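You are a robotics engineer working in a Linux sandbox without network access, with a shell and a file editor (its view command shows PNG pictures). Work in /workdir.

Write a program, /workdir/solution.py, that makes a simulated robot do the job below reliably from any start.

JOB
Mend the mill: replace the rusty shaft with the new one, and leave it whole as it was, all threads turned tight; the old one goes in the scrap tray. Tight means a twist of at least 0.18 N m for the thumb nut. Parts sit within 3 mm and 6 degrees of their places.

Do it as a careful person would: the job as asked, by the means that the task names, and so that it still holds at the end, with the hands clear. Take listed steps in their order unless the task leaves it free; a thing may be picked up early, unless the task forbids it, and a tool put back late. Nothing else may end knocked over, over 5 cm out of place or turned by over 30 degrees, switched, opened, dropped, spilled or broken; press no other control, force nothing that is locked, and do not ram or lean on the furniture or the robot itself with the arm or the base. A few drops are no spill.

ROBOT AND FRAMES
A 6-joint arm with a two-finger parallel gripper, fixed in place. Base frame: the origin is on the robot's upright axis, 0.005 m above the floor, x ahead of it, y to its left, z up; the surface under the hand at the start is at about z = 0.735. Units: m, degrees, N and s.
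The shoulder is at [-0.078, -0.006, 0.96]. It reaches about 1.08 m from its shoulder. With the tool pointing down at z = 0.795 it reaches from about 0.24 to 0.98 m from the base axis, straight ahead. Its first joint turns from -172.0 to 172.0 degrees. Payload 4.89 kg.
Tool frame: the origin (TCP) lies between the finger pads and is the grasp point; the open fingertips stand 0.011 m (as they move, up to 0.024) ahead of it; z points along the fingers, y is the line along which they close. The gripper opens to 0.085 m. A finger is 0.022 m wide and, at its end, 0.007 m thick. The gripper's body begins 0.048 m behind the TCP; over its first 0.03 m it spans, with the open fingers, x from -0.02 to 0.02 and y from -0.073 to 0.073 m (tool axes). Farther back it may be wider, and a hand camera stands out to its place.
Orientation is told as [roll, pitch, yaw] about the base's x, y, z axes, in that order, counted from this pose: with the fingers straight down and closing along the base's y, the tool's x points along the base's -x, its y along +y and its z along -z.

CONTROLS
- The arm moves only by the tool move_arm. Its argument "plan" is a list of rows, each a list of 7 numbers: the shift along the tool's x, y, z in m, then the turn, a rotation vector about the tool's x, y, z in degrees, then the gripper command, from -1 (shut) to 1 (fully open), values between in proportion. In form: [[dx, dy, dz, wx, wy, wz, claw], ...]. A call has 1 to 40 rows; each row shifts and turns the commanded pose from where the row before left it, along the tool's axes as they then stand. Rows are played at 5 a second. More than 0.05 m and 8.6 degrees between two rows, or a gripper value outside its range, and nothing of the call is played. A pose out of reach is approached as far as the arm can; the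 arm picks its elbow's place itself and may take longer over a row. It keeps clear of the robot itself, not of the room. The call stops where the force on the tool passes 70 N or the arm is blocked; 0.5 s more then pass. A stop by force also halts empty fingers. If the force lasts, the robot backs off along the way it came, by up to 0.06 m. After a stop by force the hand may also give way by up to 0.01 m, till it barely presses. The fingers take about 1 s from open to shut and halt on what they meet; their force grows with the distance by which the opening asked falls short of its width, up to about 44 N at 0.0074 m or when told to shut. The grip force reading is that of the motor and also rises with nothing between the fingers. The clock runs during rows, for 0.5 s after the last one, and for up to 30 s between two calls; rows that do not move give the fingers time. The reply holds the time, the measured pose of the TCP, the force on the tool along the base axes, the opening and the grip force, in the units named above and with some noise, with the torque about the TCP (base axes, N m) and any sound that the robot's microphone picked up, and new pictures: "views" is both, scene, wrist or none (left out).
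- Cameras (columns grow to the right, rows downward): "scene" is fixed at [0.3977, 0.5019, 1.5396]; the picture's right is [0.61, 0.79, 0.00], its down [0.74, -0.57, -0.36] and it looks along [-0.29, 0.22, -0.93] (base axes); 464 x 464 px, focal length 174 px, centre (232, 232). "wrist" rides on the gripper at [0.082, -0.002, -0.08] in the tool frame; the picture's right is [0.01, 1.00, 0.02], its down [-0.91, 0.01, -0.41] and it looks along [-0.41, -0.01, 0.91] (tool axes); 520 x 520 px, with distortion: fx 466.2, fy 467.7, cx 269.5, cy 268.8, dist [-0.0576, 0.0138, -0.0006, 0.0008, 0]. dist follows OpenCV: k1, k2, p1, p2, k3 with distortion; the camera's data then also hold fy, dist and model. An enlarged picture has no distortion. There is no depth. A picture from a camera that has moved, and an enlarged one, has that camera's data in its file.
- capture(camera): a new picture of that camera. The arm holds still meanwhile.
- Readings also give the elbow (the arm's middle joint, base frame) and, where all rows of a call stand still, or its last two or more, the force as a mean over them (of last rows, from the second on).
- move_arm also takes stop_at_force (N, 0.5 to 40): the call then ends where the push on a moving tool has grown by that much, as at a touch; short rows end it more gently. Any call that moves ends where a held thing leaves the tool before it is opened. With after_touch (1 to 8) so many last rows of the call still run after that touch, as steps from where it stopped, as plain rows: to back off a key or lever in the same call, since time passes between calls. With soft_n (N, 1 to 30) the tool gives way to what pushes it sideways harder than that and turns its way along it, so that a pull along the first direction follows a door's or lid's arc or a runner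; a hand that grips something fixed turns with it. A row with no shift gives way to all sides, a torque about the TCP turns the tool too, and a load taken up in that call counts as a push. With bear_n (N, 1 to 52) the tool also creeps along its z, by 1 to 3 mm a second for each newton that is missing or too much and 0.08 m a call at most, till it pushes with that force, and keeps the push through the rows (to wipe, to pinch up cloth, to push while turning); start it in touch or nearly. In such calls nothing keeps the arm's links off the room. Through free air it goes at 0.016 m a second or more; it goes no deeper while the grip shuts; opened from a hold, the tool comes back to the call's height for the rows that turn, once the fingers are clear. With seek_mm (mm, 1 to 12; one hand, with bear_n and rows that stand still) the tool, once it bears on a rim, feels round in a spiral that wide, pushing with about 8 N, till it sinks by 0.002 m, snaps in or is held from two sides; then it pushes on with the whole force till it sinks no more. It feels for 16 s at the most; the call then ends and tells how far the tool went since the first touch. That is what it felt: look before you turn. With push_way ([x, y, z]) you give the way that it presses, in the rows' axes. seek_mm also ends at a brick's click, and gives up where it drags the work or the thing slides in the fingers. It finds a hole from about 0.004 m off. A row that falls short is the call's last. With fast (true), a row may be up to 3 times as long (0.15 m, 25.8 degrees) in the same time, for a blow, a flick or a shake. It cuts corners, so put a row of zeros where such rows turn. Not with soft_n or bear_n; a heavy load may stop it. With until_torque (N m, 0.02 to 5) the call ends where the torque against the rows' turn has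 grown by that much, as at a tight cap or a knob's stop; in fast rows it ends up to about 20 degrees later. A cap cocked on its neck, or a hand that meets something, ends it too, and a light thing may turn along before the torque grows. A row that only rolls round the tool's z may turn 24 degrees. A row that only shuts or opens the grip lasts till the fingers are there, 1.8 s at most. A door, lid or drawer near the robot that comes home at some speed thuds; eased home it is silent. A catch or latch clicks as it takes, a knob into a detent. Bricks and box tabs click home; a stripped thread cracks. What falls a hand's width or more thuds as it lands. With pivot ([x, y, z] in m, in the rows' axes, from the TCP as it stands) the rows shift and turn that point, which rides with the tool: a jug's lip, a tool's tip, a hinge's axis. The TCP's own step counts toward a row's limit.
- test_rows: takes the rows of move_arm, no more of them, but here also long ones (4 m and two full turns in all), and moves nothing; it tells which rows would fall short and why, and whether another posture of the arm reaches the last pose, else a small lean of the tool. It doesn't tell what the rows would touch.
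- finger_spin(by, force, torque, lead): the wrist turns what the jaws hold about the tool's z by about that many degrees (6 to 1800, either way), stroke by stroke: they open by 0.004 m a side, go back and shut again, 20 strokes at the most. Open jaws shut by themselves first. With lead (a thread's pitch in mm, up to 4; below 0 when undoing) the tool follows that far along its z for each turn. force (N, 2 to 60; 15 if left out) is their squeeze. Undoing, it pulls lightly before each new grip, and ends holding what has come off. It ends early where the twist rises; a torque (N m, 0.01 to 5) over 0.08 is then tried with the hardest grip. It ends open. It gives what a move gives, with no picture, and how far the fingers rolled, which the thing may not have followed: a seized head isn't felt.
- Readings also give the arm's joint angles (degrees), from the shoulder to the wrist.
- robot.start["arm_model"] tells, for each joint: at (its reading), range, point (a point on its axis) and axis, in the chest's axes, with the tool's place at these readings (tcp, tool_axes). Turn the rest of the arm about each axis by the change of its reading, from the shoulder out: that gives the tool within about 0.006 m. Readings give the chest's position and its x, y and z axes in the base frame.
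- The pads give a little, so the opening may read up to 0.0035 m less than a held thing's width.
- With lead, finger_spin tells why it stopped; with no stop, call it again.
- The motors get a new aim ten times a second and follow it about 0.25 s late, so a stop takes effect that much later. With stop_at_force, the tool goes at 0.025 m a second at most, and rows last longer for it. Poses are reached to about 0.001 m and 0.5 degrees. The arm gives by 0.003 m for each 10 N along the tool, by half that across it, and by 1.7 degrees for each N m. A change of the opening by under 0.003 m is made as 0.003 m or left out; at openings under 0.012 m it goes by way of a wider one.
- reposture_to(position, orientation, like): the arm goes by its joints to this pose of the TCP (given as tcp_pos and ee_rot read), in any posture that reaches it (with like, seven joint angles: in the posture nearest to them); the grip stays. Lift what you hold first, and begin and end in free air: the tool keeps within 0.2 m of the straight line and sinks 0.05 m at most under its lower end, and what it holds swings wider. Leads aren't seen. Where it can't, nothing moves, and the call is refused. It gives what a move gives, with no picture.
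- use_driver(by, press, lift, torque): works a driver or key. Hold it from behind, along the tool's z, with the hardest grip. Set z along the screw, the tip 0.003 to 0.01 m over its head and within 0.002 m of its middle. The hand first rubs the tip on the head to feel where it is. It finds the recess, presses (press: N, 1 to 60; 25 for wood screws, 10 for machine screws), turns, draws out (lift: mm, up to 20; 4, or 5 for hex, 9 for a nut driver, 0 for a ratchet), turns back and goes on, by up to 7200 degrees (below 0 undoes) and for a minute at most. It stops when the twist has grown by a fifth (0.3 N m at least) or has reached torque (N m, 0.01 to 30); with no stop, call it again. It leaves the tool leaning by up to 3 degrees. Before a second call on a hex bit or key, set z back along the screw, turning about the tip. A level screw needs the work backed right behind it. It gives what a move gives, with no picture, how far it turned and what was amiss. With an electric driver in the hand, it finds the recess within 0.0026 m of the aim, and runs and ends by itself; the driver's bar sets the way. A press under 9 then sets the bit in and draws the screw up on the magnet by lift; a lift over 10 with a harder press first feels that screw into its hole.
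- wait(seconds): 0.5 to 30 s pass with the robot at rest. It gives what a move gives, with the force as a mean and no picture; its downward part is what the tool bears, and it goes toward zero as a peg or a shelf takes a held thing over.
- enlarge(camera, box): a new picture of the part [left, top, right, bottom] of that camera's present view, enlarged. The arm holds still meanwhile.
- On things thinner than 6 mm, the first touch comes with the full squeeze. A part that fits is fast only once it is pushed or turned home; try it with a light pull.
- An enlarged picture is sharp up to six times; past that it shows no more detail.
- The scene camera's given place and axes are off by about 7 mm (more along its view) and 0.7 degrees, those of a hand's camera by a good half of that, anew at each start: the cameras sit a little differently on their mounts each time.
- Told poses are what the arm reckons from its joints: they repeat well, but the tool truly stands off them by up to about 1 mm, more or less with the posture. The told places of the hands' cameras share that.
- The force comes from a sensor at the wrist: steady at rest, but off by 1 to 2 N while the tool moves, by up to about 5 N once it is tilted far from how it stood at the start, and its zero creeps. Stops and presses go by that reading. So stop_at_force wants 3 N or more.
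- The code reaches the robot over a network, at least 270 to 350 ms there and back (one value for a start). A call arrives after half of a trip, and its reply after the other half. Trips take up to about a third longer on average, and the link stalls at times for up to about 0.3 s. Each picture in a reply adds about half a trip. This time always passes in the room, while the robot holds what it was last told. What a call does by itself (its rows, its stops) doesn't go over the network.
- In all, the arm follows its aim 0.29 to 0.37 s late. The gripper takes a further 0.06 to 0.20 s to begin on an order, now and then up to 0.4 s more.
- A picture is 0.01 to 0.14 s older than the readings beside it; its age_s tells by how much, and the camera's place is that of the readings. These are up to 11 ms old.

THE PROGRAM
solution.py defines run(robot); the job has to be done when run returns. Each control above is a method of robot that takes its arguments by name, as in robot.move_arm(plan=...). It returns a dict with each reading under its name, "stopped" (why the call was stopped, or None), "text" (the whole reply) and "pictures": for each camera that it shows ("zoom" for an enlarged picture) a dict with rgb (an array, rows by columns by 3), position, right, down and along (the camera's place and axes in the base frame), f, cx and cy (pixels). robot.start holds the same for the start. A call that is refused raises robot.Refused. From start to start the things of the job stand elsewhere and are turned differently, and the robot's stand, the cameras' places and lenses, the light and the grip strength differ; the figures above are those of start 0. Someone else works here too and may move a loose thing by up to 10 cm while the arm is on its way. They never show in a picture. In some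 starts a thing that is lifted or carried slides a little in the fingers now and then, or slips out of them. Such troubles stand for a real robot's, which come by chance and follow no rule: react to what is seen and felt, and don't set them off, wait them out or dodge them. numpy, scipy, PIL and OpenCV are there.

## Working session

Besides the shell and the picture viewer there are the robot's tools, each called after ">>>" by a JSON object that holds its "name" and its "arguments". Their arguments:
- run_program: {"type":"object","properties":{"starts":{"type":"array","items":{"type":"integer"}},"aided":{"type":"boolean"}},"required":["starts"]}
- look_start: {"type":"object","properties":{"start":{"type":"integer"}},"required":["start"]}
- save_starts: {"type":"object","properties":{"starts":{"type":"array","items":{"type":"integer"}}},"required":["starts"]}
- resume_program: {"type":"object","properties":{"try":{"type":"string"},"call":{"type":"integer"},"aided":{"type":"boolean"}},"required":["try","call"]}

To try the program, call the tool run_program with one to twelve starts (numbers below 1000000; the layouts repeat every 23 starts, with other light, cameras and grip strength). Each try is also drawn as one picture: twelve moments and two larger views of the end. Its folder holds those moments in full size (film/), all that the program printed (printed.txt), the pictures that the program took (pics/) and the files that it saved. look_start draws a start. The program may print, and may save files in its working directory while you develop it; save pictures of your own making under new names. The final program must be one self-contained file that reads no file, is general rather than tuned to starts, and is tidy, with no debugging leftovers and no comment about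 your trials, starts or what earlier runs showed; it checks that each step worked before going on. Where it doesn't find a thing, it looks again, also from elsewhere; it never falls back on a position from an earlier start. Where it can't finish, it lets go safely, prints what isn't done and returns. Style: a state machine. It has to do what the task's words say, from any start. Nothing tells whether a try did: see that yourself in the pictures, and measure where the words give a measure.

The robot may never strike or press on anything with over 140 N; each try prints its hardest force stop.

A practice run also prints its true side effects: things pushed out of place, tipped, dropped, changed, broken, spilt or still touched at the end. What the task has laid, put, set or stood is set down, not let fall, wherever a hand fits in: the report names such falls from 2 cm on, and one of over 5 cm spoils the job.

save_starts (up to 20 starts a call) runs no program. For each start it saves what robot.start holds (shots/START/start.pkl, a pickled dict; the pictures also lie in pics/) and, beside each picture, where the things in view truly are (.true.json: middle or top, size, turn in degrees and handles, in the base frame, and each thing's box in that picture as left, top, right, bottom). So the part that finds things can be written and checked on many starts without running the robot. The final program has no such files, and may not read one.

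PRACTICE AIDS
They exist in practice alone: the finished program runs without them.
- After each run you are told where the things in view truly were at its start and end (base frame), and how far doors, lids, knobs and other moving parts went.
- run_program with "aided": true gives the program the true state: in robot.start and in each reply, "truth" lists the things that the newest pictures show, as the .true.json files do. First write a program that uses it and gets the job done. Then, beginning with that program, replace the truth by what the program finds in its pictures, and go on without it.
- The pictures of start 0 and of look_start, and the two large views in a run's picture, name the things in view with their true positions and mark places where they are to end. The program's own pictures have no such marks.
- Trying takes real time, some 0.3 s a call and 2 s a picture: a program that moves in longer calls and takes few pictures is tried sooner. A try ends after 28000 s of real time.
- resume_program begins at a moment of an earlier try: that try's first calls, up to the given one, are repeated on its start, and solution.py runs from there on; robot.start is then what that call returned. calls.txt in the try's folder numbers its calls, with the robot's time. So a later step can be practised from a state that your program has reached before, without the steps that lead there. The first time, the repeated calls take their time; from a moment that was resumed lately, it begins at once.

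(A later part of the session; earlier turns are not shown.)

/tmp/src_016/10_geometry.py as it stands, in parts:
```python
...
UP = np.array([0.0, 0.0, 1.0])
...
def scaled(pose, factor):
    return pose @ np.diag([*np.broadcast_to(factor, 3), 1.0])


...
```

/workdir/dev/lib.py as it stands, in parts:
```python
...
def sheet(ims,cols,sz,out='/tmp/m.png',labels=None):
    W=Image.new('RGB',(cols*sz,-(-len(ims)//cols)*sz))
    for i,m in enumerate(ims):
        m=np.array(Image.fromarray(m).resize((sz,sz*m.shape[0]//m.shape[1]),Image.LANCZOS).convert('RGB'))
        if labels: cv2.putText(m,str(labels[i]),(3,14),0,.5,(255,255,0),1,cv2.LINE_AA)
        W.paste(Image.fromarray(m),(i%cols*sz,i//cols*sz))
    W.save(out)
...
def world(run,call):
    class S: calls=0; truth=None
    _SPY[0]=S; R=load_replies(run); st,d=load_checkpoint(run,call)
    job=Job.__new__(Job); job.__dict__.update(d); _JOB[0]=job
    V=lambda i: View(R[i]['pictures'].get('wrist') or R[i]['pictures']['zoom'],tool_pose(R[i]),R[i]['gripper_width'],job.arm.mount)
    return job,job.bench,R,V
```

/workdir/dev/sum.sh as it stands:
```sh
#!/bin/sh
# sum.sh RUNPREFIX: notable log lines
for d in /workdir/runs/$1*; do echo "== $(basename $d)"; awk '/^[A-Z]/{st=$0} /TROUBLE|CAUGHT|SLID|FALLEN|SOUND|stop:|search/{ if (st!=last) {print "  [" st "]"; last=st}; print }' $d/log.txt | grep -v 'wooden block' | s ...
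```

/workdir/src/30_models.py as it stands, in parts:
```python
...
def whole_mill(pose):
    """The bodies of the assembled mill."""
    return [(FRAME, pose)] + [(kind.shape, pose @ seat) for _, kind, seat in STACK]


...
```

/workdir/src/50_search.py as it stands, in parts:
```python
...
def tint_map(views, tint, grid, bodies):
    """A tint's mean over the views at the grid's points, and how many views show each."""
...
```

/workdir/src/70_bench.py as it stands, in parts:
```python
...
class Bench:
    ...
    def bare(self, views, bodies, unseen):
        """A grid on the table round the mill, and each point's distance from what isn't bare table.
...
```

>>> {"name": "run_program", "arguments": {"starts": [26,37,38,46,47,48,50,52,55,57,58,59], "aided": true}}

```text
start 26: the program ran to its end; ended at 519 s after 165 calls; force stops 0; side effects: none; picture: runs/024_start26/film.png
truly, at the start (base frame, m): new shaft middle [0.645, 0.617, 0.795], turned -150.0 degrees; brass hopper middle [0.391, 0.717, 0.848], turned -38.0 degrees; bridge bar middle [0.392, 0.717, 0.876], turned -38.0 degrees; mill crank middle [0.422, 0.693, 0.92], turned -38.0 degrees; scrap tray top [0.622, 0.458, 0.74], turned -30.0 degrees; scrap tray middle [0.622, 0.458, 0.753], turned -30.0 degrees; wooden block middle [0.541, 0.684, 0.771], turned 48.0 degrees; grounds box middle [0.383, 0.706, 0.771], turned -38.0 degrees
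truly, at the end (base frame, m): ring burr middle [0.497, 0.582, 0.749], turned -38.0 degrees; brass hopper middle [0.182, 0.582, 0.76], turned -39.0 degrees; bridge bar middle [0.272, 0.462, 0.741], turned -38.0 degrees; spacer collar middle [0.272, 0.537, 0.747], turned -39.0 degrees; mill crank middle [0.317, 0.582, 0.759], turned -38.0 degrees; thumb nut middle [0.242, 0.657, 0.744], turned 167.0 degrees; thumb nut middle [0.421, 0.522, 0.744], turned 45.0 degrees; rusty shaft middle [0.391, 0.462, 0.749], turned -124.0 degrees; scrap tray top [0.622, 0.458, 0.74], turned -30.0 degrees; scrap tray middle [0.622, 0.458, 0.753], turned -30.0 degrees; grounds box middle [0.383, 0.706, 0.771], turned -38.0 degrees; wooden block middle [0.541, 0.684, 0.771], turned 48.0 degrees
scrap: a pose is out of reach
recover: a pose is out of reach
recover: a pose is out of reach
recover: a pose is out of reach
recover: a pose is out of reach
recover: a pose is out of reach
recover: a pose is out of reach
recover: a pose is out of reach
recover: a pose is out of reach
recover: a pose is out of reach
recover: a pose is out of reach
recover: a pose is out of reach
recover: a pose is out of reach
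recover: a pose is out of reach
recover: a pose is out of reach
recover: a pose is out of reach
recover: a pose is out of reach
recover: a pose is out of reach
recover: a pose is out of reach
recover: a pose is out of reach
recover: a pose is out of reach
recover: a pose is out of reach
recover: a pose is out of reach
recover: a pose is out of reach
recover: a pose is out of reach
recover: a pose is out of reach
recover: could not get over its troubles
Not done: the new shaft is not in the mill; the ring burr is not in the mill; the hopper is not in the mill; the bridge bar is not in the mill; the left nut is not in the mill; the right nut is not in the mill; the collar is not in the mill; the crank is not in the mill; the rusty shaft is not in the scrap tray; the nuts have not been tightened.

start 37: the program ran to its end; ended at 1144 s after 343 calls; force stops 0; side effects: none; picture: runs/024_start37/film.png
truly, at the start (base frame, m): new shaft middle [0.593, 0.546, 0.803], turned -161.0 degrees; ring burr middle [0.462, 0.582, 0.828], turned -50.0 degrees; brass hopper middle [0.462, 0.582, 0.854], turned -50.0 degrees; bridge bar middle [0.462, 0.582, 0.881], turned -50.0 degrees; spacer collar middle [0.463, 0.581, 0.895], turned -50.0 degrees; mill crank middle [0.486, 0.553, 0.924], turned -50.0 degrees; thumb nut middle [0.496, 0.541, 0.893], turned -101.0 degrees; rusty shaft middle [0.463, 0.581, 0.862], turned -50.0 degrees; scrap tray top [0.624, 0.31, 0.75], turned -46.0 degrees; grounds box middle [0.452, 0.573, 0.779], turned -50.0 degrees
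truly, at the end (base frame, m): new shaft middle [0.463, 0.581, 0.862], turned -140.0 degrees; ring burr middle [0.462, 0.582, 0.828], turned -50.0 degrees; brass hopper middle [0.463, 0.582, 0.854], turned -50.0 degrees; bridge bar middle [0.463, 0.582, 0.881], turned -50.0 degrees; spacer collar middle [0.463, 0.581, 0.894], turned -51.0 degrees; mill crank middle [0.487, 0.553, 0.924], turned -50.0 degrees; thumb nut middle [0.428, 0.622, 0.892], turned -167.0 degrees; thumb nut middle [0.496, 0.541, 0.892], turned -160.0 degrees; rusty shaft middle [0.626, 0.312, 0.762], turned -136.0 degrees; scrap tray top [0.624, 0.31, 0.75], turned -46.0 degrees; scrap tray middle [0.624, 0.31, 0.764], turned -46.0 degrees; wooden block middle [0.653, 0.449, 0.779], turned -37.0 degrees; grounds box middle [0.452, 0.573, 0.779], turned -50.0 degrees
The mill is mended and the rusty shaft lies in the scrap tray.

start 38: the program ran to its end; ended at 529 s after 172 calls; force stops 0; side effects: none; picture: runs/024_start38/film.png
truly, at the start (base frame, m): new shaft middle [0.626, 0.661, 0.806], turned -23.0 degrees; ring burr middle [0.449, 0.701, 0.833], turned -42.0 degrees; brass hopper middle [0.449, 0.701, 0.859], turned -42.0 degrees; bridge bar middle [0.449, 0.701, 0.886], turned -42.0 degrees; mill crank middle [0.476, 0.676, 0.93], turned -42.0 degrees; scrap tray top [0.655, 0.421, 0.752], turned -30.0 degrees
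truly, at the end (base frame, m): new shaft middle [0.626, 0.661, 0.806], turned -23.0 degrees; ring burr middle [0.389, 0.46, 0.76], turned -43.0 degrees; brass hopper middle [0.554, 0.581, 0.772], turned -42.0 degrees; bridge bar middle [0.239, 0.596, 0.753], turned -42.0 degrees; spacer collar middle [0.329, 0.521, 0.758], turned -43.0 degrees; mill crank middle [0.373, 0.566, 0.77], turned -42.0 degrees; thumb nut middle [0.299, 0.656, 0.755], turned 111.0 degrees; rusty shaft middle [0.239, 0.508, 0.761], turned -125.0 degrees; scrap tray top [0.655, 0.421, 0.752], turned -30.0 degrees; grounds box middle [0.44, 0.691, 0.782], turned -42.0 degrees
scrap: a pose is out of reach
recover: a pose is out of reach
recover: a pose is out of reach
recover: a pose is out of reach
recover: a pose is out of reach
recover: a pose is out of reach
recover: a pose is out of reach
recover: a pose is out of reach
recover: a pose is out of reach
recover: a pose is out of reach
recover: a pose is out of reach
recover: a pose is out of reach
recover: a pose is out of reach
recover: a pose is out of reach
recover: a pose is out of reach
recover: a pose is out of reach
recover: a pose is out of reach
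recover: a pose is out of reach
recover: a pose is out of reach
recover: a pose is out of reach
recover: a pose is out of reach
recover: a pose is out of reach
recover: a pose is out of reach
recover: a pose is out of reach
recover: a pose is out of reach
recover: a pose is out of reach
recover: could not get over its troubles
Not done: the new shaft is not in the mill; the ring burr is not in the mill; the hopper is not in the mill; the bridge bar is not in the mill; the left nut is not in the mill; the right nut is not in the mill; the collar is not in the mill; the crank is not in the mill; the rusty shaft is not in the scrap tray; the nuts have not been tightened.

start 46: the program ran to its end; ended at 1128 s after 328 calls; force stops 0; side effects: mill hopper on the floor; picture: runs/024_start46/film.png
truly, at the start (base frame, m): new shaft middle [0.465, 0.733, 0.794], turned -84.0 degrees; ring burr middle [0.242, 0.732, 0.82], turned -38.0 degrees; brass hopper middle [0.242, 0.732, 0.848], turned -38.0 degrees; bridge bar middle [0.242, 0.732, 0.876], turned -38.0 degrees; spacer collar middle [0.242, 0.732, 0.89], turned -38.0 degrees; mill crank middle [0.273, 0.708, 0.92], turned -38.0 degrees; thumb nut middle [0.198, 0.766, 0.887], turned 176.0 degrees; thumb nut middle [0.286, 0.698, 0.888], turned 113.0 degrees; rusty shaft middle [0.242, 0.732, 0.856], turned -38.0 degrees; scrap tray top [0.47, 0.51, 0.738], turned -23.0 degrees
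truly, at the end (base frame, m): new shaft middle [0.242, 0.732, 0.856], turned -92.0 degrees; ring burr middle [0.062, 0.567, 0.746], turned -43.0 degrees; brass hopper middle [-0.79, -0.128, 0.032], turned 168.0 degrees; bridge bar middle [0.152, 0.462, 0.739], turned -38.0 degrees; mill crank middle [0.197, 0.582, 0.757], turned -38.0 degrees; thumb nut middle [0.087, 0.642, 0.742], turned -72.0 degrees; thumb nut middle [0.303, 0.521, 0.742], turned -39.0 degrees; rusty shaft middle [0.471, 0.51, 0.751], turned -113.0 degrees; scrap tray top [0.47, 0.51, 0.738], turned -23.0 degrees; grounds box middle [0.233, 0.721, 0.769], turned -38.0 degrees
seat: the part left the fingers
the hand can't get at the left nut
the hand can't get at the left nut
park: the part left the fingers
the hand can't get at the left nut
locate: could not pick up the left nut
Not done: the ring burr is not in the mill; the hopper is not in the mill; the bridge bar is not in the mill; the left nut is not in the mill; the right nut is not in the mill; the collar is not in the mill; the crank is not in the mill; the nuts have not been tightened.

start 47: the program ran to its end; ended at 1147 s after 318 calls; force stops 0; side effects: none; picture: runs/024_start47/film.png
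truly, at the start (base frame, m): ring burr middle [0.688, 0.238, 0.82], turned -94.0 degrees; brass hopper middle [0.688, 0.238, 0.848], turned -94.0 degrees; bridge bar middle [0.688, 0.238, 0.876], turned -94.0 degrees; spacer collar middle [0.688, 0.237, 0.891], turned -94.0 degrees; mill crank middle [0.685, 0.198, 0.922], turned -94.0 degrees; thumb nut middle [0.692, 0.295, 0.889], turned -138.0 degrees; thumb nut middle [0.684, 0.181, 0.889], turned 134.0 degrees; rusty shaft middle [0.688, 0.237, 0.857], turned -94.0 degrees; scrap tray top [0.617, -0.073, 0.736], turned -77.0 degrees
truly, at the end (base frame, m): new shaft middle [0.689, 0.238, 0.856], turned 176.0 degrees; ring burr middle [0.688, 0.238, 0.82], turned -88.0 degrees; brass hopper middle [0.689, 0.238, 0.848], turned -72.0 degrees; bridge bar middle [0.689, 0.238, 0.876], turned -94.0 degrees; spacer collar middle [0.688, 0.238, 0.891], turned -94.0 degrees; mill crank middle [0.686, 0.199, 0.922], turned -94.0 degrees; thumb nut middle [0.692, 0.295, 0.888], turned 11.0 degrees; thumb nut middle [0.684, 0.181, 0.888], turned -55.0 degrees; rusty shaft middle [0.618, -0.072, 0.749], turned -167.0 degrees; scrap tray top [0.617, -0.073, 0.736], turned -77.0 degrees; scrap tray middle [0.617, -0.073, 0.751], turned -77.0 degrees; wooden block middle [0.752, 0.05, 0.748], turned -111.0 degrees
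park: the ring burr does not come to rest where it should
The mill is mended and the rusty shaft lies in the scrap tray.

start 48: the program ran to its end; ended at 1116 s after 339 calls; force stops 0; side effects: none; picture: runs/024_start48/film.png
truly, at the start (base frame, m): new shaft middle [0.435, 0.634, 0.805], turned -66.0 degrees; brass hopper middle [0.339, 0.707, 0.858], turned -44.0 degrees; bridge bar middle [0.339, 0.707, 0.885], turned -44.0 degrees; mill crank middle [0.366, 0.681, 0.928], turned -44.0 degrees; scrap tray top [0.561, 0.429, 0.751], turned -43.0 degrees; scrap tray middle [0.561, 0.429, 0.766], turned -43.0 degrees; grounds box middle [0.33, 0.698, 0.781], turned -44.0 degrees
truly, at the end (base frame, m): new shaft middle [0.34, 0.707, 0.866], turned -134.0 degrees; ring burr middle [0.34, 0.707, 0.831], turned -44.0 degrees; brass hopper middle [0.34, 0.707, 0.858], turned -45.0 degrees; bridge bar middle [0.339, 0.707, 0.885], turned -44.0 degrees; spacer collar middle [0.339, 0.707, 0.899], turned -46.0 degrees; mill crank middle [0.366, 0.681, 0.929], turned -44.0 degrees; thumb nut middle [0.301, 0.745, 0.896], turned -61.0 degrees; thumb nut middle [0.378, 0.669, 0.896], turned 1.0 degrees; rusty shaft middle [0.562, 0.431, 0.764], turned -133.0 degrees; scrap tray top [0.561, 0.429, 0.751], turned -43.0 degrees; scrap tray middle [0.561, 0.429, 0.766], turned -43.0 degrees; wooden block middle [0.565, 0.646, 0.762], turned -29.0 degrees
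The mill is mended and the rusty shaft lies in the scrap tray.

start 50: the program ran to its end; ended at 1394 s after 392 calls; force stops 0; side effects: none; picture: runs/024_start50/film.png
truly, at the start (base frame, m): new shaft middle [0.442, 0.497, 0.805], turned 130.0 degrees; ring burr middle [0.451, 0.616, 0.832], turned -49.0 degrees; brass hopper middle [0.451, 0.616, 0.859], turned -49.0 degrees; bridge bar middle [0.451, 0.616, 0.886], turned -49.0 degrees; mill crank middle [0.476, 0.587, 0.93], turned -49.0 degrees; thumb nut middle [0.415, 0.658, 0.897], turned -49.0 degrees; scrap tray top [0.612, 0.347, 0.75], turned -31.0 degrees
truly, at the end (base frame, m): new shaft middle [0.452, 0.616, 0.867], turned 130.0 degrees; ring burr middle [0.451, 0.616, 0.832], turned -49.0 degrees; brass hopper middle [0.451, 0.616, 0.859], turned -50.0 degrees; bridge bar middle [0.451, 0.616, 0.886], turned -50.0 degrees; spacer collar middle [0.452, 0.616, 0.9], turned -50.0 degrees; mill crank middle [0.476, 0.587, 0.93], turned -50.0 degrees; thumb nut middle [0.415, 0.658, 0.897], turned 119.0 degrees; thumb nut middle [0.487, 0.574, 0.897], turned 27.0 degrees; rusty shaft middle [0.614, 0.349, 0.763], turned -121.0 degrees; scrap tray top [0.612, 0.347, 0.75], turned -31.0 degrees; scrap tray middle [0.612, 0.347, 0.764], turned -31.0 degrees; wooden block middle [0.681, 0.476, 0.761], turned -26.0 degrees
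lift: the fingers missed the right nut
The mill is mended and the rusty shaft lies in the scrap tray.

start 52: the program ran to its end; ended at 1177 s after 345 calls; force stops 0; side effects: none; picture: runs/024_start52/film.png
truly, at the start (base frame, m): new shaft middle [0.595, 0.492, 0.789], turned 126.0 degrees; ring burr middle [0.416, 0.572, 0.815], turned -49.0 degrees; brass hopper middle [0.416, 0.572, 0.841], turned -49.0 degrees; bridge bar middle [0.416, 0.572, 0.868], turned -49.0 degrees; spacer collar middle [0.416, 0.572, 0.882], turned -49.0 degrees; mill crank middle [0.441, 0.544, 0.912], turned -49.0 degrees; thumb nut middle [0.38, 0.613, 0.881], turned 109.0 degrees; thumb nut middle [0.452, 0.532, 0.881], turned -172.0 degrees; rusty shaft middle [0.416, 0.572, 0.85], turned -49.0 degrees; scrap tray top [0.612, 0.292, 0.734], turned -49.0 degrees; grounds box middle [0.406, 0.564, 0.764], turned -49.0 degrees; wooden block middle [0.528, 0.487, 0.745], turned -56.0 degrees; scrap tray middle [0.612, 0.292, 0.748], turned -49.0 degrees
truly, at the end (base frame, m): new shaft middle [0.417, 0.572, 0.85], turned 131.0 degrees; ring burr middle [0.416, 0.573, 0.815], turned -49.0 degrees; brass hopper middle [0.416, 0.572, 0.841], turned -50.0 degrees; bridge bar middle [0.417, 0.572, 0.868], turned -49.0 degrees; spacer collar middle [0.417, 0.572, 0.882], turned -48.0 degrees; mill crank middle [0.441, 0.544, 0.912], turned -49.0 degrees; thumb nut middle [0.38, 0.613, 0.879], turned 46.0 degrees; thumb nut middle [0.452, 0.532, 0.879], turned 139.0 degrees; rusty shaft middle [0.613, 0.293, 0.747], turned -138.0 degrees; scrap tray top [0.612, 0.292, 0.734], turned -49.0 degrees; scrap tray middle [0.612, 0.292, 0.748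], turned -49.0 degrees; wooden block middle [0.528, 0.487, 0.745], turned -56.0 degrees
lift: the fingers missed the left nut
The mill is mended and the rusty shaft lies in the scrap tray.

start 55: the program ran to its end; ended at 1296 s after 374 calls; force stops 0; side effects: none; picture: runs/024_start55/film.png
truly, at the start (base frame, m): brass hopper middle [0.35, 0.762, 0.856], turned -44.0 degrees; bridge bar middle [0.35, 0.762, 0.884], turned -44.0 degrees; mill crank middle [0.378, 0.734, 0.93], turned -44.0 degrees; scrap tray top [0.582, 0.49, 0.744], turned -52.0 degrees
truly, at the end (base frame, m): new shaft middle [0.35, 0.761, 0.865], turned -134.0 degrees; ring burr middle [0.35, 0.762, 0.828], turned -44.0 degrees; brass hopper middle [0.35, 0.762, 0.856], turned -45.0 degrees; bridge bar middle [0.35, 0.761, 0.884], turned -44.0 degrees; spacer collar middle [0.35, 0.761, 0.899], turned -43.0 degrees; mill crank middle [0.379, 0.733, 0.93], turned -44.0 degrees; thumb nut middle [0.309, 0.802, 0.896], turned 18.0 degrees; thumb nut middle [0.391, 0.722, 0.896], turned -143.0 degrees; rusty shaft middle [0.584, 0.491, 0.757], turned 38.0 degrees; scrap tray top [0.582, 0.49, 0.744], turned -52.0 degrees; scrap tray middle [0.582, 0.49, 0.759], turned -52.0 degrees; wooden block middle [0.512, 0.675, 0.755], turned -58.0 degrees
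The mill is mended and the rusty shaft lies in the scrap tray.

start 57: the program ran to its end; ended at 1174 s after 335 calls; force stops 0; side effects: none; picture: runs/024_start57/film.png
truly, at the start (base frame, m): new shaft middle [0.38, 0.747, 0.8], turned -108.0 degrees; brass hopper middle [0.376, 0.621, 0.852], turned -51.0 degrees; bridge bar middle [0.376, 0.621, 0.879], turned -51.0 degrees; mill crank middle [0.399, 0.591, 0.923], turned -51.0 degrees; thumb nut middle [0.342, 0.663, 0.891], turned 35.0 degrees; rusty shaft middle [0.376, 0.621, 0.86], turned -51.0 degrees; scrap tray top [0.53, 0.342, 0.746], turned -41.0 degrees
truly, at the end (base frame, m): new shaft middle [0.376, 0.621, 0.86], turned -142.0 degrees; ring burr middle [0.376, 0.621, 0.826], turned -52.0 degrees; brass hopper middle [0.375, 0.622, 0.852], turned -51.0 degrees; bridge bar middle [0.376, 0.621, 0.879], turned -51.0 degrees; spacer collar middle [0.376, 0.621, 0.893], turned -50.0 degrees; mill crank middle [0.399, 0.591, 0.922], turned -52.0 degrees; thumb nut middle [0.342, 0.663, 0.89], turned -46.0 degrees; thumb nut middle [0.409, 0.579, 0.89], turned 116.0 degrees; rusty shaft middle [0.53, 0.342, 0.758], turned -131.0 degrees; scrap tray top [0.53, 0.342, 0.746], turned -41.0 degrees; scrap tray middle [0.53, 0.342, 0.76], turned -41.0 degrees; wooden block middle [0.511, 0.539, 0.756], turned -59.0 degrees
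The mill is mended and the rusty shaft lies in the scrap tray.

start 58: the program ran to its end; ended at 545 s after 172 calls; force stops 0; side effects: none; picture: runs/024_start58/film.png
truly, at the start (base frame, m): new shaft middle [0.66, 0.736, 0.796], turned 156.0 degrees; brass hopper middle [0.541, 0.692, 0.85], turned -51.0 degrees; bridge bar middle [0.541, 0.692, 0.878], turned -51.0 degrees; mill crank middle [0.565, 0.662, 0.923], turned -51.0 degrees; thumb nut middle [0.506, 0.736, 0.89], turned 28.0 degrees; rusty shaft middle [0.541, 0.692, 0.859], turned -51.0 degrees; scrap tray top [0.739, 0.405, 0.741], turned -43.0 degrees; scrap tray middle [0.739, 0.405, 0.754], turned -43.0 degrees
truly, at the end (base frame, m): new shaft middle [0.66, 0.736, 0.796], turned 156.0 degrees; ring burr middle [0.301, 0.662, 0.749], turned -51.0 degrees; brass hopper middle [0.451, 0.437, 0.761], turned -52.0 degrees; thumb nut middle [0.391, 0.677, 0.744], turned -157.0 degrees; thumb nut middle [0.541, 0.481, 0.744], turned 143.0 degrees; rusty shaft middle [0.315, 0.769, 0.75], turned -138.0 degrees; scrap tray top [0.739, 0.405, 0.741], turned -43.0 degrees; leaflet middle [0.447, 1.108, 0.867], turned -47.0 degrees
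scrap: a pose is out of reach
recover: a pose is out of reach
recover: a pose is out of reach
recover: a pose is out of reach
recover: a pose is out of reach
recover: a pose is out of reach
recover: a pose is out of reach
recover: a pose is out of reach
recover: a pose is out of reach
recover: a pose is out of reach
recover: a pose is out of reach
recover: a pose is out of reach
recover: a pose is out of reach
recover: a pose is out of reach
recover: a pose is out of reach
recover: a pose is out of reach
recover: a pose is out of reach
recover: a pose is out of reach
recover: a pose is out of reach
recover: a pose is out of reach
recover: a pose is out of reach
recover: a pose is out of reach
recover: a pose is out of reach
recover: a pose is out of reach
recover: a pose is out of reach
recover: a pose is out of reach
recover: could not get over its troubles
Not done: the new shaft is not in the mill; the ring burr is not in the mill; the hopper is not in the mill; the bridge bar is not in the mill; the left nut is not in the mill; the right nut is not in the mill; the collar is not in the mill; the crank is not in the mill; the rusty shaft is not in the scrap tray; the nuts have not been tightened.

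start 59: the program ran to its end; ended at 1189 s after 361 calls; force stops 0; side effects: none; picture: runs/024_start59/film.png
truly, at the start (base frame, m): new shaft middle [0.367, 0.702, 0.8], turned 6.0 degrees; ring burr middle [0.309, 0.636, 0.826], turned -44.0 degrees; brass hopper middle [0.309, 0.636, 0.852], turned -44.0 degrees; bridge bar middle [0.309, 0.636, 0.879], turned -44.0 degrees; spacer collar middle [0.309, 0.635, 0.893], turned -44.0 degrees; mill crank middle [0.335, 0.61, 0.921], turned -44.0 degrees; thumb nut middle [0.271, 0.673, 0.89], turned 103.0 degrees; thumb nut middle [0.347, 0.599, 0.891], turned 166.0 degrees; rusty shaft middle [0.309, 0.635, 0.86], turned -44.0 degrees; scrap tray top [0.517, 0.392, 0.747], turned -34.0 degrees; grounds box middle [0.3, 0.626, 0.777], turned -44.0 degrees
truly, at the end (base frame, m): new shaft middle [0.309, 0.635, 0.86], turned 46.0 degrees; ring burr middle [0.309, 0.635, 0.826], turned -45.0 degrees; brass hopper middle [0.309, 0.636, 0.852], turned -44.0 degrees; bridge bar middle [0.309, 0.636, 0.879], turned -44.0 degrees; spacer collar middle [0.309, 0.635, 0.892], turned -44.0 degrees; mill crank middle [0.334, 0.61, 0.921], turned -44.0 degrees; thumb nut middle [0.271, 0.673, 0.889], turned 85.0 degrees; thumb nut middle [0.347, 0.599, 0.889], turned -149.0 degrees; rusty shaft middle [0.517, 0.393, 0.759], turned -122.0 degrees; scrap tray top [0.517, 0.392, 0.747], turned -34.0 degrees; scrap tray middle [0.517, 0.392, 0.76], turned -34.0 degrees; wooden block middle [0.464, 0.565, 0.758], turned -31.0 degrees
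The mill is mended and the rusty shaft lies in the scrap tray.
```

```bash
cd /workdir; dev/sum.sh 024_start46 190; dev/sum.sh 024_start47; dev/sum.sh 024_start5 | grep -v TIGHTEN | grep -v "torque grew" | grep -v "RECOVER rusty" | uniq | head -70
```

```text
== 024_start46
  [SEAT ring burr t 561.3 call 161]
   grip 101 gain 45 px 4.6 [1.6 -0.0 0.1] [-0.3 -0.5 0.2] w 0.0524 SLID
  [SEAT hopper t 606.8 call 175]
   grip 110 gain 118 px 13.4 [0.4 3.4 6.5] [-3.8 0.1 -0.0] w 0.0037 SLID
  [SEAT left nut t 710 call 207]
   stop: stopped in row 5: the held thing left the tool; the commanded pose is now the measured one [0.1075, 0.6709, 0.8845] [0.2, 0.2, -0.7]
!! TROUBLE Trouble('the part left the fingers')
  [RECOVER left nut t 712.2 call 208]
   FALLEN thumb nut mill frame [-66.0, -166.0, 8.0] tilt 180 tool [-68.0, -131.0, 151.0]
   FALLEN thumb nut mill frame [178.0, -128.0, 8.0] tilt 0 tool [-68.0, -131.0, 151.0]
  [LOCATE left nut t 715.1 call 210]
   search left nut (0, 0, 0) 189 [0.0869 0.6416 0.7337]
  [PARK hopper t 813.5 call 236]
   SOUND heard thud t 818.8
   stop: stopped in row 18: the held thing left the tool; the commanded pose is now the measured on [0.0066, 0.5333, 0.9951] [0.2, 1.1, -0.4]
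!! TROUBLE Trouble('the part left the fingers')
  [RECOVER hopper t 818.8 call 237]
   FALLEN brass hopper mill frame [-1.0, -954.0, -689.0] tilt 16 tool [-62.0, -302.0, 261.0]
  [LOCATE left nut t 1124 call 327]
!! TROUBLE Hopeless('could not pick up the left nut')
== 024_start47
  [PARK ring burr t 394.5 call 112]
!! TROUBLE Trouble('the ring burr does not come to rest where it should')
  [TIGHTEN right nut t 891 call 250]
   stop: stopped in row 5: the torque grew by the amount asked; the commanded pose is now the measu [0.6842, 0.1814, 0.9092] [-0.8, 0.7, 0.4]
== 024_start50
  [LIFT right nut t 879.6 call 251]
!! TROUBLE Trouble('the fingers missed the right nut')
  [LOCATE right nut t 884.9 call 253]
   search right nut (0, 0, 0) 194 [0.4391 0.3304 0.7464]
== 024_start52
  [LIFT left nut t 658.1 call 197]
!! TROUBLE Trouble('the fingers missed the left nut')
  [LOCATE left nut t 663 call 199]
   search left nut (0, 0, 0) 117 [0.2650 0.6318 0.7310]
   search left nut (0, 90, 0) 117 [0.2650 0.6318 0.7310]
   search left nut (0, 180, 0) 136 [0.2663 0.6341 0.7445]
== 024_start55
  [SEAT bridge bar t 688.7 call 198]
   CAUGHT 24.7
   stop: stopped in row 3: it sank and bears again, or is held from two sides; the commanded pose i [0.3497, 0.7606, 0.9034] [0.0, 2.6, -1.0]
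== 024_start57
== 024_start58
  [SCRAP rusty shaft t 473 call 139]
   stop: OUT OF REACH [0.798, 0.3256, 0.9823] [0.6, 0.9, -1.1]
!! TROUBLE OutOfReach('a pose is out of reach')
   stop: OUT OF REACH [0.7962, 0.3245, 0.994] [0.6, 1.4, -1.6]
!! TROUBLE OutOfReach('a pose is out of reach')
   stop: OUT OF REACH [0.7936, 0.3246, 1.006] [0.8, 0.8, -1.5]
!! TROUBLE OutOfReach('a pose is out of reach')
   stop: OUT OF REACH [0.7923, 0.3238, 1.0156] [1.0, 0.8, -1.2]
!! TROUBLE OutOfReach('a pose is out of reach')
   stop: OUT OF REACH [0.7903, 0.3238, 1.0237] [0.9, 0.9, -1.7]
!! TROUBLE OutOfReach('a pose is out of reach')
   stop: OUT OF REACH [0.7886, 0.3239, 1.0325] [0.8, 1.1, -1.4]
!! TROUBLE OutOfReach('a pose is out of reach')
   stop: OUT OF REACH [0.787, 0.3231, 1.0403] [0.3, 1.3, -1.0]
!! TROUBLE OutOfReach('a pose is out of reach')
   stop: OUT OF REACH [0.7851, 0.3226, 1.0484] [0.6, 1.2, -1.5]
!! TROUBLE OutOfReach('a pose is out of reach')
   stop: OUT OF REACH [0.7837, 0.3221, 1.0558] [0.6, 1.1, -1.4]
!! TROUBLE OutOfReach('a pose is out of reach')
   stop: OUT OF REACH [0.7821, 0.3212, 1.0637] [0.9, 1.2, -1.1]
!! TROUBLE OutOfReach('a pose is out of reach')
   stop: OUT OF REACH [0.7799, 0.3217, 1.0726] [0.6, 1.5, -0.9]
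!! TROUBLE OutOfReach('a pose is out of reach')
   stop: OUT OF REACH [0.778, 0.3204, 1.082] [0.5, 0.8, -1.7]
!! TROUBLE OutOfReach('a pose is out of reach')
   stop: OUT OF REACH [0.7752, 0.3209, 1.0909] [0.8, 1.2, -1.4]
!! TROUBLE OutOfReach('a pose is out of reach')
   stop: OUT OF REACH [0.7731, 0.3202, 1.0997] [0.6, 1.3, -1.2]
!! TROUBLE OutOfReach('a pose is out of reach')
   stop: OUT OF REACH [0.7713, 0.3191, 1.1078] [0.5, 0.8, -1.3]
!! TROUBLE OutOfReach('a pose is out of reach')
   stop: OUT OF REACH [0.7696, 0.3191, 1.1148] [0.7, 1.0, -1.3]
!! TROUBLE OutOfReach('a pose is out of reach')
   stop: OUT OF REACH [0.7677, 0.3185, 1.1225] [0.5, 1.2, -1.6]
!! TROUBLE OutOfReach('a pose is out of reach')
   stop: OUT OF REACH [0.7655, 0.3186, 1.1297] [0.6, 1.2, -1.0]
!! TROUBLE OutOfReach('a pose is out of reach')
   stop: OUT OF REACH [0.7638, 0.3178, 1.1375] [0.8, 1.2, -0.8]
!! TROUBLE OutOfReach('a pose is out of reach')
   stop: OUT OF REACH [0.7613, 0.3178, 1.1445] [0.3, 1.0, -2.0]
!! TROUBLE OutOfReach('a pose is out of reach')
   stop: OUT OF REACH [0.759, 0.3166, 1.1519] [0.7, 1.0, -1.8]
!! TROUBLE OutOfReach('a pose is out of reach')
   stop: OUT OF REACH [0.7584, 0.3165, 1.1563] [0.0, 1.5, -1.3]
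!! TROUBLE OutOfReach('a pose is out of reach')
   stop: OUT OF REACH [0.7573, 0.3172, 1.1603] [1.1, 1.2, -1.3]
!! TROUBLE OutOfReach('a pose is out of reach')
   stop: OUT OF REACH [0.7562, 0.3156, 1.164] [0.5, 1.0, -1.2]
!! TROUBLE OutOfReach('a pose is out of reach')
   stop: OUT OF REACH [0.7546, 0.3161, 1.1688] [0.3, 1.1, -1.0]
!! TROUBLE OutOfReach('a pose is out of reach')
   stop: OUT OF REACH [0.7535, 0.316, 1.1725] [0.1, 0.9, -1.4]
```

View /workdir/runs/024_start46/film.png

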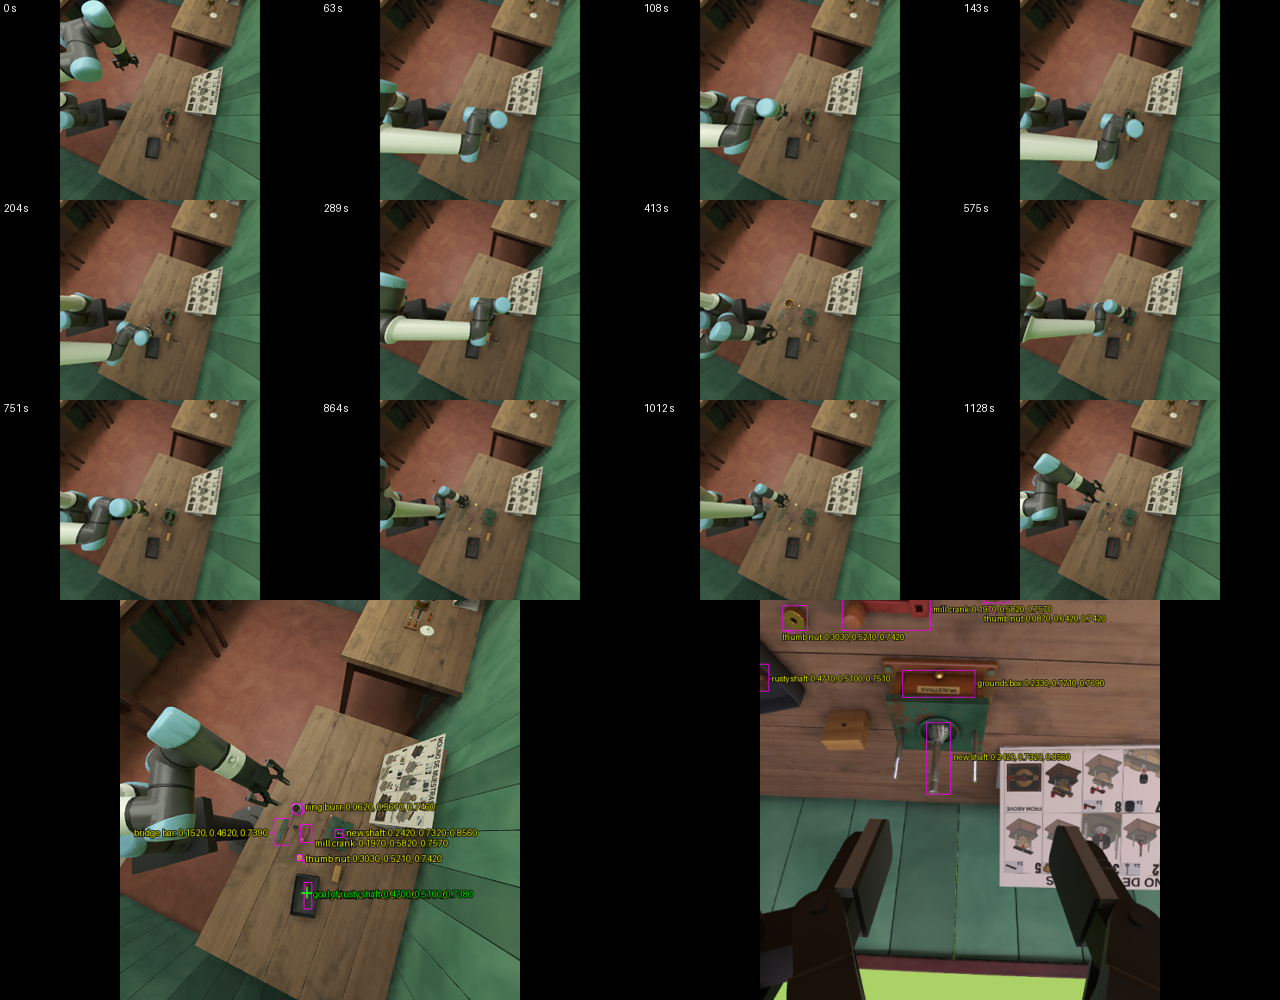

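```bash
cd /workdir && grep -A12 "^LOCATE left nut t 715" runs/024_start46/log.txt | cut -c1-170; echo; grep -A32 "^PARK ring burr t 394" runs/024_start47/log.txt | grep -v "   T " | cut -c1-170; grep -A8 "^LOCATE hopper" runs/024_start47/log.txt | tail -9 | cut -c1-170;  grep -A6 "^PARK hopper" runs/024_start47/log.txt | cut -c1-170; echo; grep -B8 -A12 "fingers missed" runs/024_start5[02]/log.txt -h | cut -c1-170
```

```text
LOCATE left nut t 715.1 call 210
   search left nut (0, 0, 0) 189 [0.0869 0.6416 0.7337]
   on mill left nut [(-75, [0.197, 0.768, 0.878], 14), (1, [0.222, 0.771, 0.808], 0), (21, [0.208, 0.777, 0.82], 91), (2, [0.235, 0.762, 0.822], 180)]
   confirm left nut 198 [0.0882 0.6421 0.7476] 180
      T thumb nut true-est(mill axes) [-0.9, -0.8, 1.3] yaw -72 -180 tilt 180 180 [0.735, 0.748]
GRASP left nut t 751.2 call 217
   plan inf ((0, 0, 3.8), 24.4, 35, 90, 0, 0.0) rel yaw -18
CHOOSE left nut t 751.2 call 217
LOCATE bridge bar t 751.2 call 217
GRASP bridge bar t 751.2 call 217
   plan 1.13 ((0, 0, 1.8), 23.2, 38, 180, 0, 0.0) rel yaw 66
   seen 78 71 [0.7 -0.1 0.0] [0.0 0.0 -0.1]
      T bridge bar true-est(mill axes) [-0.0, 0.5, 1.0] yaw -38 -38.3 tilt 0 0 [0.871, 0.88]

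PARK ring burr t 394.5 call 112
   spot [0.7330 0.0580 0.7322]
   grip 112 gain 29 px 2.4 [1.4 -0.1 -0.7] [0.0 -0.8 -0.0] w 0.0535 
   spot [0.7330 0.0580 0.7322]
   grip 95 gain 34 px 2.3 [1.0 0.3 -0.4] [0.1 -1.0 -0.0] w 0.0535 
   set down at 31.4 True
!! TROUBLE Trouble('the ring burr does not come to rest where it should')
RECOVER ring burr t 406.6 call 115
PARK ring burr t 408.9 call 116
   spot [0.7030 0.4030 0.7322]
   grip 102 gain 3 px 1.9 [1.0 0.2 -0.5] [-0.1 -0.5 0.1] w 0.0535 
   spot [0.7030 0.4030 0.7322]
   grip 96 gain 3 px 2.4 [1.3 -0.0 -0.5] [-0.0 -0.5 0.0] w 0.0535 
   set down at 1.1 True
CHOOSE ring burr t 428.1 call 121
LOCATE rusty shaft t 428.1 call 121
   tray 155 (array([0.6158, -0.0726, 0.7322]), 102.58595408780988, array([0.9612, 0.9493, 1.0906]))
GRASP rusty shaft t 439.6 call 123
   plan 0.28 ((0, 0, 60), 11.5, 28, 90, 60, 5) rel yaw -25
   seen 76 74 [-0.6 0.2 -0.1] [0.0 0.0 -0.0]
LIFT rusty shaft t 453.4 call 126
   gripped 0.012 [0.0 -0.1 -0.1]
   grip 58 gain -2 px 1.2 [-0.6131 0.0672 1.1401] [-0.1 -1.9 0.2] w 0.012 
SCRAP rusty shaft t 459.2 call 129
   grip 65 gain -2 px 1.1 [-0.7 0.2 1.3] [-0.0 -1.6 0.0] w 0.012 
LOCATE hopper t 585.7 call 163
   confirm hopper 470 [0.4778 0.3728 0.7323] 0
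      T brass hopper true-est(mill axes) [-0.2, 0.2, -0.3] yaw -72 -93 tilt 0 0.2 [0.733, 0.78]
GRASP hopper t 595.1 call 165
   plan 1.59 ((0, -42.4, 38.2), 4.3, 11.5, 180, 0, 0.0) rel yaw 42
   seen 148 148 [0.2 -0.1 0.1] [-0.0 0.0 -0.3]
      T brass hopper true-est(mill axes) [-0.3, -0.0, -0.5] yaw -72 -93.2 tilt 0 0.2 [0.733, 0.78]
LIFT hopper t 605.3 call 168
   gripped 0.0045 [-0.3 0.6 0.3]
PARK hopper t 353.1 call 100
   spot [0.7180 0.0730 0.7322]
   grip 121 gain -1 px 1.9 [0.2 0.6 0.7] [-0.9 -0.1 -0.0] w 0.0047 
      T brass hopper true-est(mill axes) [0.1, 0.1, -0.7] yaw -73 -93.9 tilt 1 0.3 [0.933, 0.982]
   spot [0.4780 0.3730 0.7322]
   grip 117 gain 0 px 2.3 [0.0415 0.5815 1.1881] [-1.0 -0.1 -0.0] w 0.0047 
      T brass hopper true-est(mill axes) [0.6, 0.0, -1.5] yaw -72 -93.4 tilt 1 0.2 [0.933, 0.982]

LOCATE right nut t 859.9 call 246
   confirm right nut 190 [0.4667 0.4054 0.7464] 0
      T thumb nut true-est(mill axes) [-0.9, -0.1, 0.7] yaw -119 -47.7 tilt 0 0.1 [0.747, 0.76]
GRASP right nut t 869 call 248
   plan 0.17 ((0, 0, 3.8), 24.4, 35, 90, 0, 0.0) rel yaw -3
   seen 67 65 [0.0 0.2 0.0] [-0.0 -0.0 -0.0]
      T thumb nut true-est(mill axes) [-0.8, -0.3, 0.7] yaw -119 -47.7 tilt 0 0.1 [0.747, 0.76]
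LIFT right nut t 879.6 call 251
!! TROUBLE Trouble('the fingers missed the right nut')
RECOVER right nut t 881.9 call 252
CHOOSE right nut t 884.9 call 253
LOCATE right nut t 884.9 call 253
   confirm right nut -128 [0.4694 0.4046 0.7464] 0
      T thumb nut true-est(mill axes) [35.8, -71.1, 0.7] yaw -119 -47.7 tilt 0 0.1 [0.747, 0.76]
   search right nut (0, 0, 0) 194 [0.4391 0.3304 0.7464]
   on mill right nut [(-78, [0.489, 0.573, 0.892], 5), (3, [0.457, 0.663, 0.822], 1), (17, [0.467, 0.669, 0.833], 86), (5, [0.455, 0.664, 0.835], 180)]
   confirm right nut 188 [0.4387 0.3306 0.7464] 0
      T thumb nut true-est(mill axes) [-0.1, 0.4, 0.8] yaw -119 0 tilt 0 0 [0.747, 0.76]
GRASP right nut t 931.4 call 262
   plan 0.15 ((0, 0, 3.8), 24.4, 35, 90, 0, 0.0) rel yaw 1
   seen 67 73 [0.1 -0.2 0.0] [0.0 0.0 -0.0]
--
LOCATE left nut t 637.6 call 192
   confirm left nut 172 [0.2658 0.5429 0.7310] 0
      T thumb nut true-est(mill axes) [0.8, -0.4, 0.2] yaw -43 -38.7 tilt 0 0.2 [0.731, 0.744]
GRASP left nut t 647.3 call 194
   plan 0.44 ((0, 0, 3.8), 24.4, 35, 90, 0, 0.0) rel yaw -18
   seen 72 73 [0.2 0.0 -0.0] [0.0 -0.0 -0.0]
      T thumb nut true-est(mill axes) [0.7, -0.6, 0.2] yaw -43 -38.8 tilt 0 0.2 [0.731, 0.744]
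LIFT left nut t 658.1 call 197
!! TROUBLE Trouble('the fingers missed the left nut')
RECOVER left nut t 660.2 call 198
CHOOSE left nut t 663 call 199
LOCATE left nut t 663 call 199
   confirm left nut -127 [0.2778 0.5454 0.7310] 0
      T thumb nut true-est(mill axes) [-73.0, 46.6, 0.2] yaw -51 -38.8 tilt 0 0.2 [0.731, 0.744]
   search left nut (0, 0, 0) 117 [0.2650 0.6318 0.7310]
   search left nut (0, 90, 0) 117 [0.2650 0.6318 0.7310]
   search left nut (0, 180, 0) 136 [0.2663 0.6341 0.7445]
   on mill left nut [(-75, [0.379, 0.616, 0.874], 11), (1, [0.398, 0.614, 0.803], 0), (1, [0.446, 0.606, 0.817], 89), (7, [0.41, 0.58, 0.816], 179)]
   confirm left nut 145 [0.2652 0.6316 0.7310] 0
      T thumb nut true-est(mill axes) [0.3, -0.5, 0.3] yaw -51 0 tilt 0 0 [0.731, 0.744]
GRASP left nut t 708.5 call 208
```

```bash
cd /workdir && grep -H "search wooden" runs/02[34]*/log.txt | cut -c1-120; cat > /tmp/t.py <<'EOF'
exec(open('/workdir/dev/lib.py').read())
import os
job,b,R,V=world('024_start47',112)
vs=job.views[-7:]+[V(113)]
ims=[v.rgb[::-1,::-1] for v in vs]
grid,room=b.bare(job.views,whole_mill(scaled(b.mill,b.size)),True)
level,count=tint_map(job.views,unlike_table,grid+0.008*UP,whole_mill(scaled(b.mill,b.size)))
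ims+=[(level*255).astype(np.uint8),(room.clip(0,.1)*2550).astype(np.uint8)]
sheet(ims,5,330)
EOF
python3 /tmp/t.py
```

```text
runs/023_start26/log.txt:   search wooden block (0, 0, 0) 39 [0.6 1.1 0.7]
runs/023_start26/log.txt:   search wooden block (90, 0, 0) 103 [0.2773 0.8605 0.7699]
runs/023_start28/log.txt:   search wooden block (0, 0, 0) 0 [0.4661 0.5116 0.7349]
runs/023_start28/log.txt:   search wooden block (90, 0, 0) 77 [0.3977 0.9181 0.7698]
runs/023_start31/log.txt:   search wooden block (0, 0, 0) 587 [0.4443 0.5851 0.7319]
runs/023_start37/log.txt:   search wooden block (0, 0, 0) 56 [0.5848 0.8719 0.7460]
runs/023_start37/log.txt:   search wooden block (90, 0, 0) 253 [0.6455 0.4368 0.7786]
runs/023_start38/log.txt:   search wooden block (0, 0, 0) 211 [0.7127 0.6107 0.7486]
runs/023_start39/log.txt:   search wooden block (0, 0, 0) 30 [0.7 1.0 0.7]
runs/023_start39/log.txt:   search wooden block (90, 0, 0) -14 [0.5942 0.3775 0.7792]
runs/023_start41/log.txt:   search wooden block (0, 0, 0) 167 [0.4380 0.8971 0.7444]
runs/023_start7/log.txt:   search wooden block (0, 0, 0) 218 [0.7233 0.5404 0.7474]
runs/024_start26/log.txt:   search wooden block (0, 0, 0) 38 [0.6 1.1 0.7]
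runs/024_start26/log.txt:   search wooden block (90, 0, 0) 73 [0.8 1.0 0.8]
runs/024_start37/log.txt:   search wooden block (0, 0, 0) 54 [0.6012 0.8652 0.7459]
runs/024_start37/log.txt:   search wooden block (90, 0, 0) 256 [0.6455 0.4369 0.7785]
runs/024_start38/log.txt:   search wooden block (0, 0, 0) 220 [0.7127 0.6109 0.7486]
runs/024_start46/log.txt:   search wooden block (0, 0, 0) 34 [0.6 1.0 0.7]
runs/024_start46/log.txt:   search wooden block (90, 0, 0) 408 [0.4020 0.6617 0.7679]
runs/024_start47/log.txt:   search wooden block (0, 0, 0) 58 [0.8772 0.4428 0.7322]
runs/024_start47/log.txt:   search wooden block (90, 0, 0) 114 [0.8276 0.4225 0.7671]
runs/024_start48/log.txt:   search wooden block (0, 0, 0) 460 [0.5659 0.6463 0.7476]
runs/024_start50/log.txt:   search wooden block (0, 0, 0) 328 [0.6816 0.4751 0.7464]
runs/024_start52/log.txt:   search wooden block (0, 0, 0) 652 [0.5290 0.4870 0.7309]
runs/024_start55/log.txt:   search wooden block (0, 0, 0) 500 [0.5129 0.6748 0.7385]
runs/024_start57/log.txt:   search wooden block (0, 0, 0) 17 [0.8 0.8 0.7]
runs/024_start57/log.txt:   search wooden block (90, 0, 0) 39 [0.8 0.8 0.8]
runs/024_start58/log.txt:   search wooden block (0, 0, 0) 22 [0.7193 0.4581 0.7375]
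runs/024_start58/log.txt:   search wooden block (90, 0, 0) 144 [0.4941 0.9222 0.7717]
runs/024_start59/log.txt:   search wooden block (0, 0, 0) 445 [0.4634 0.5652 0.7446]
```

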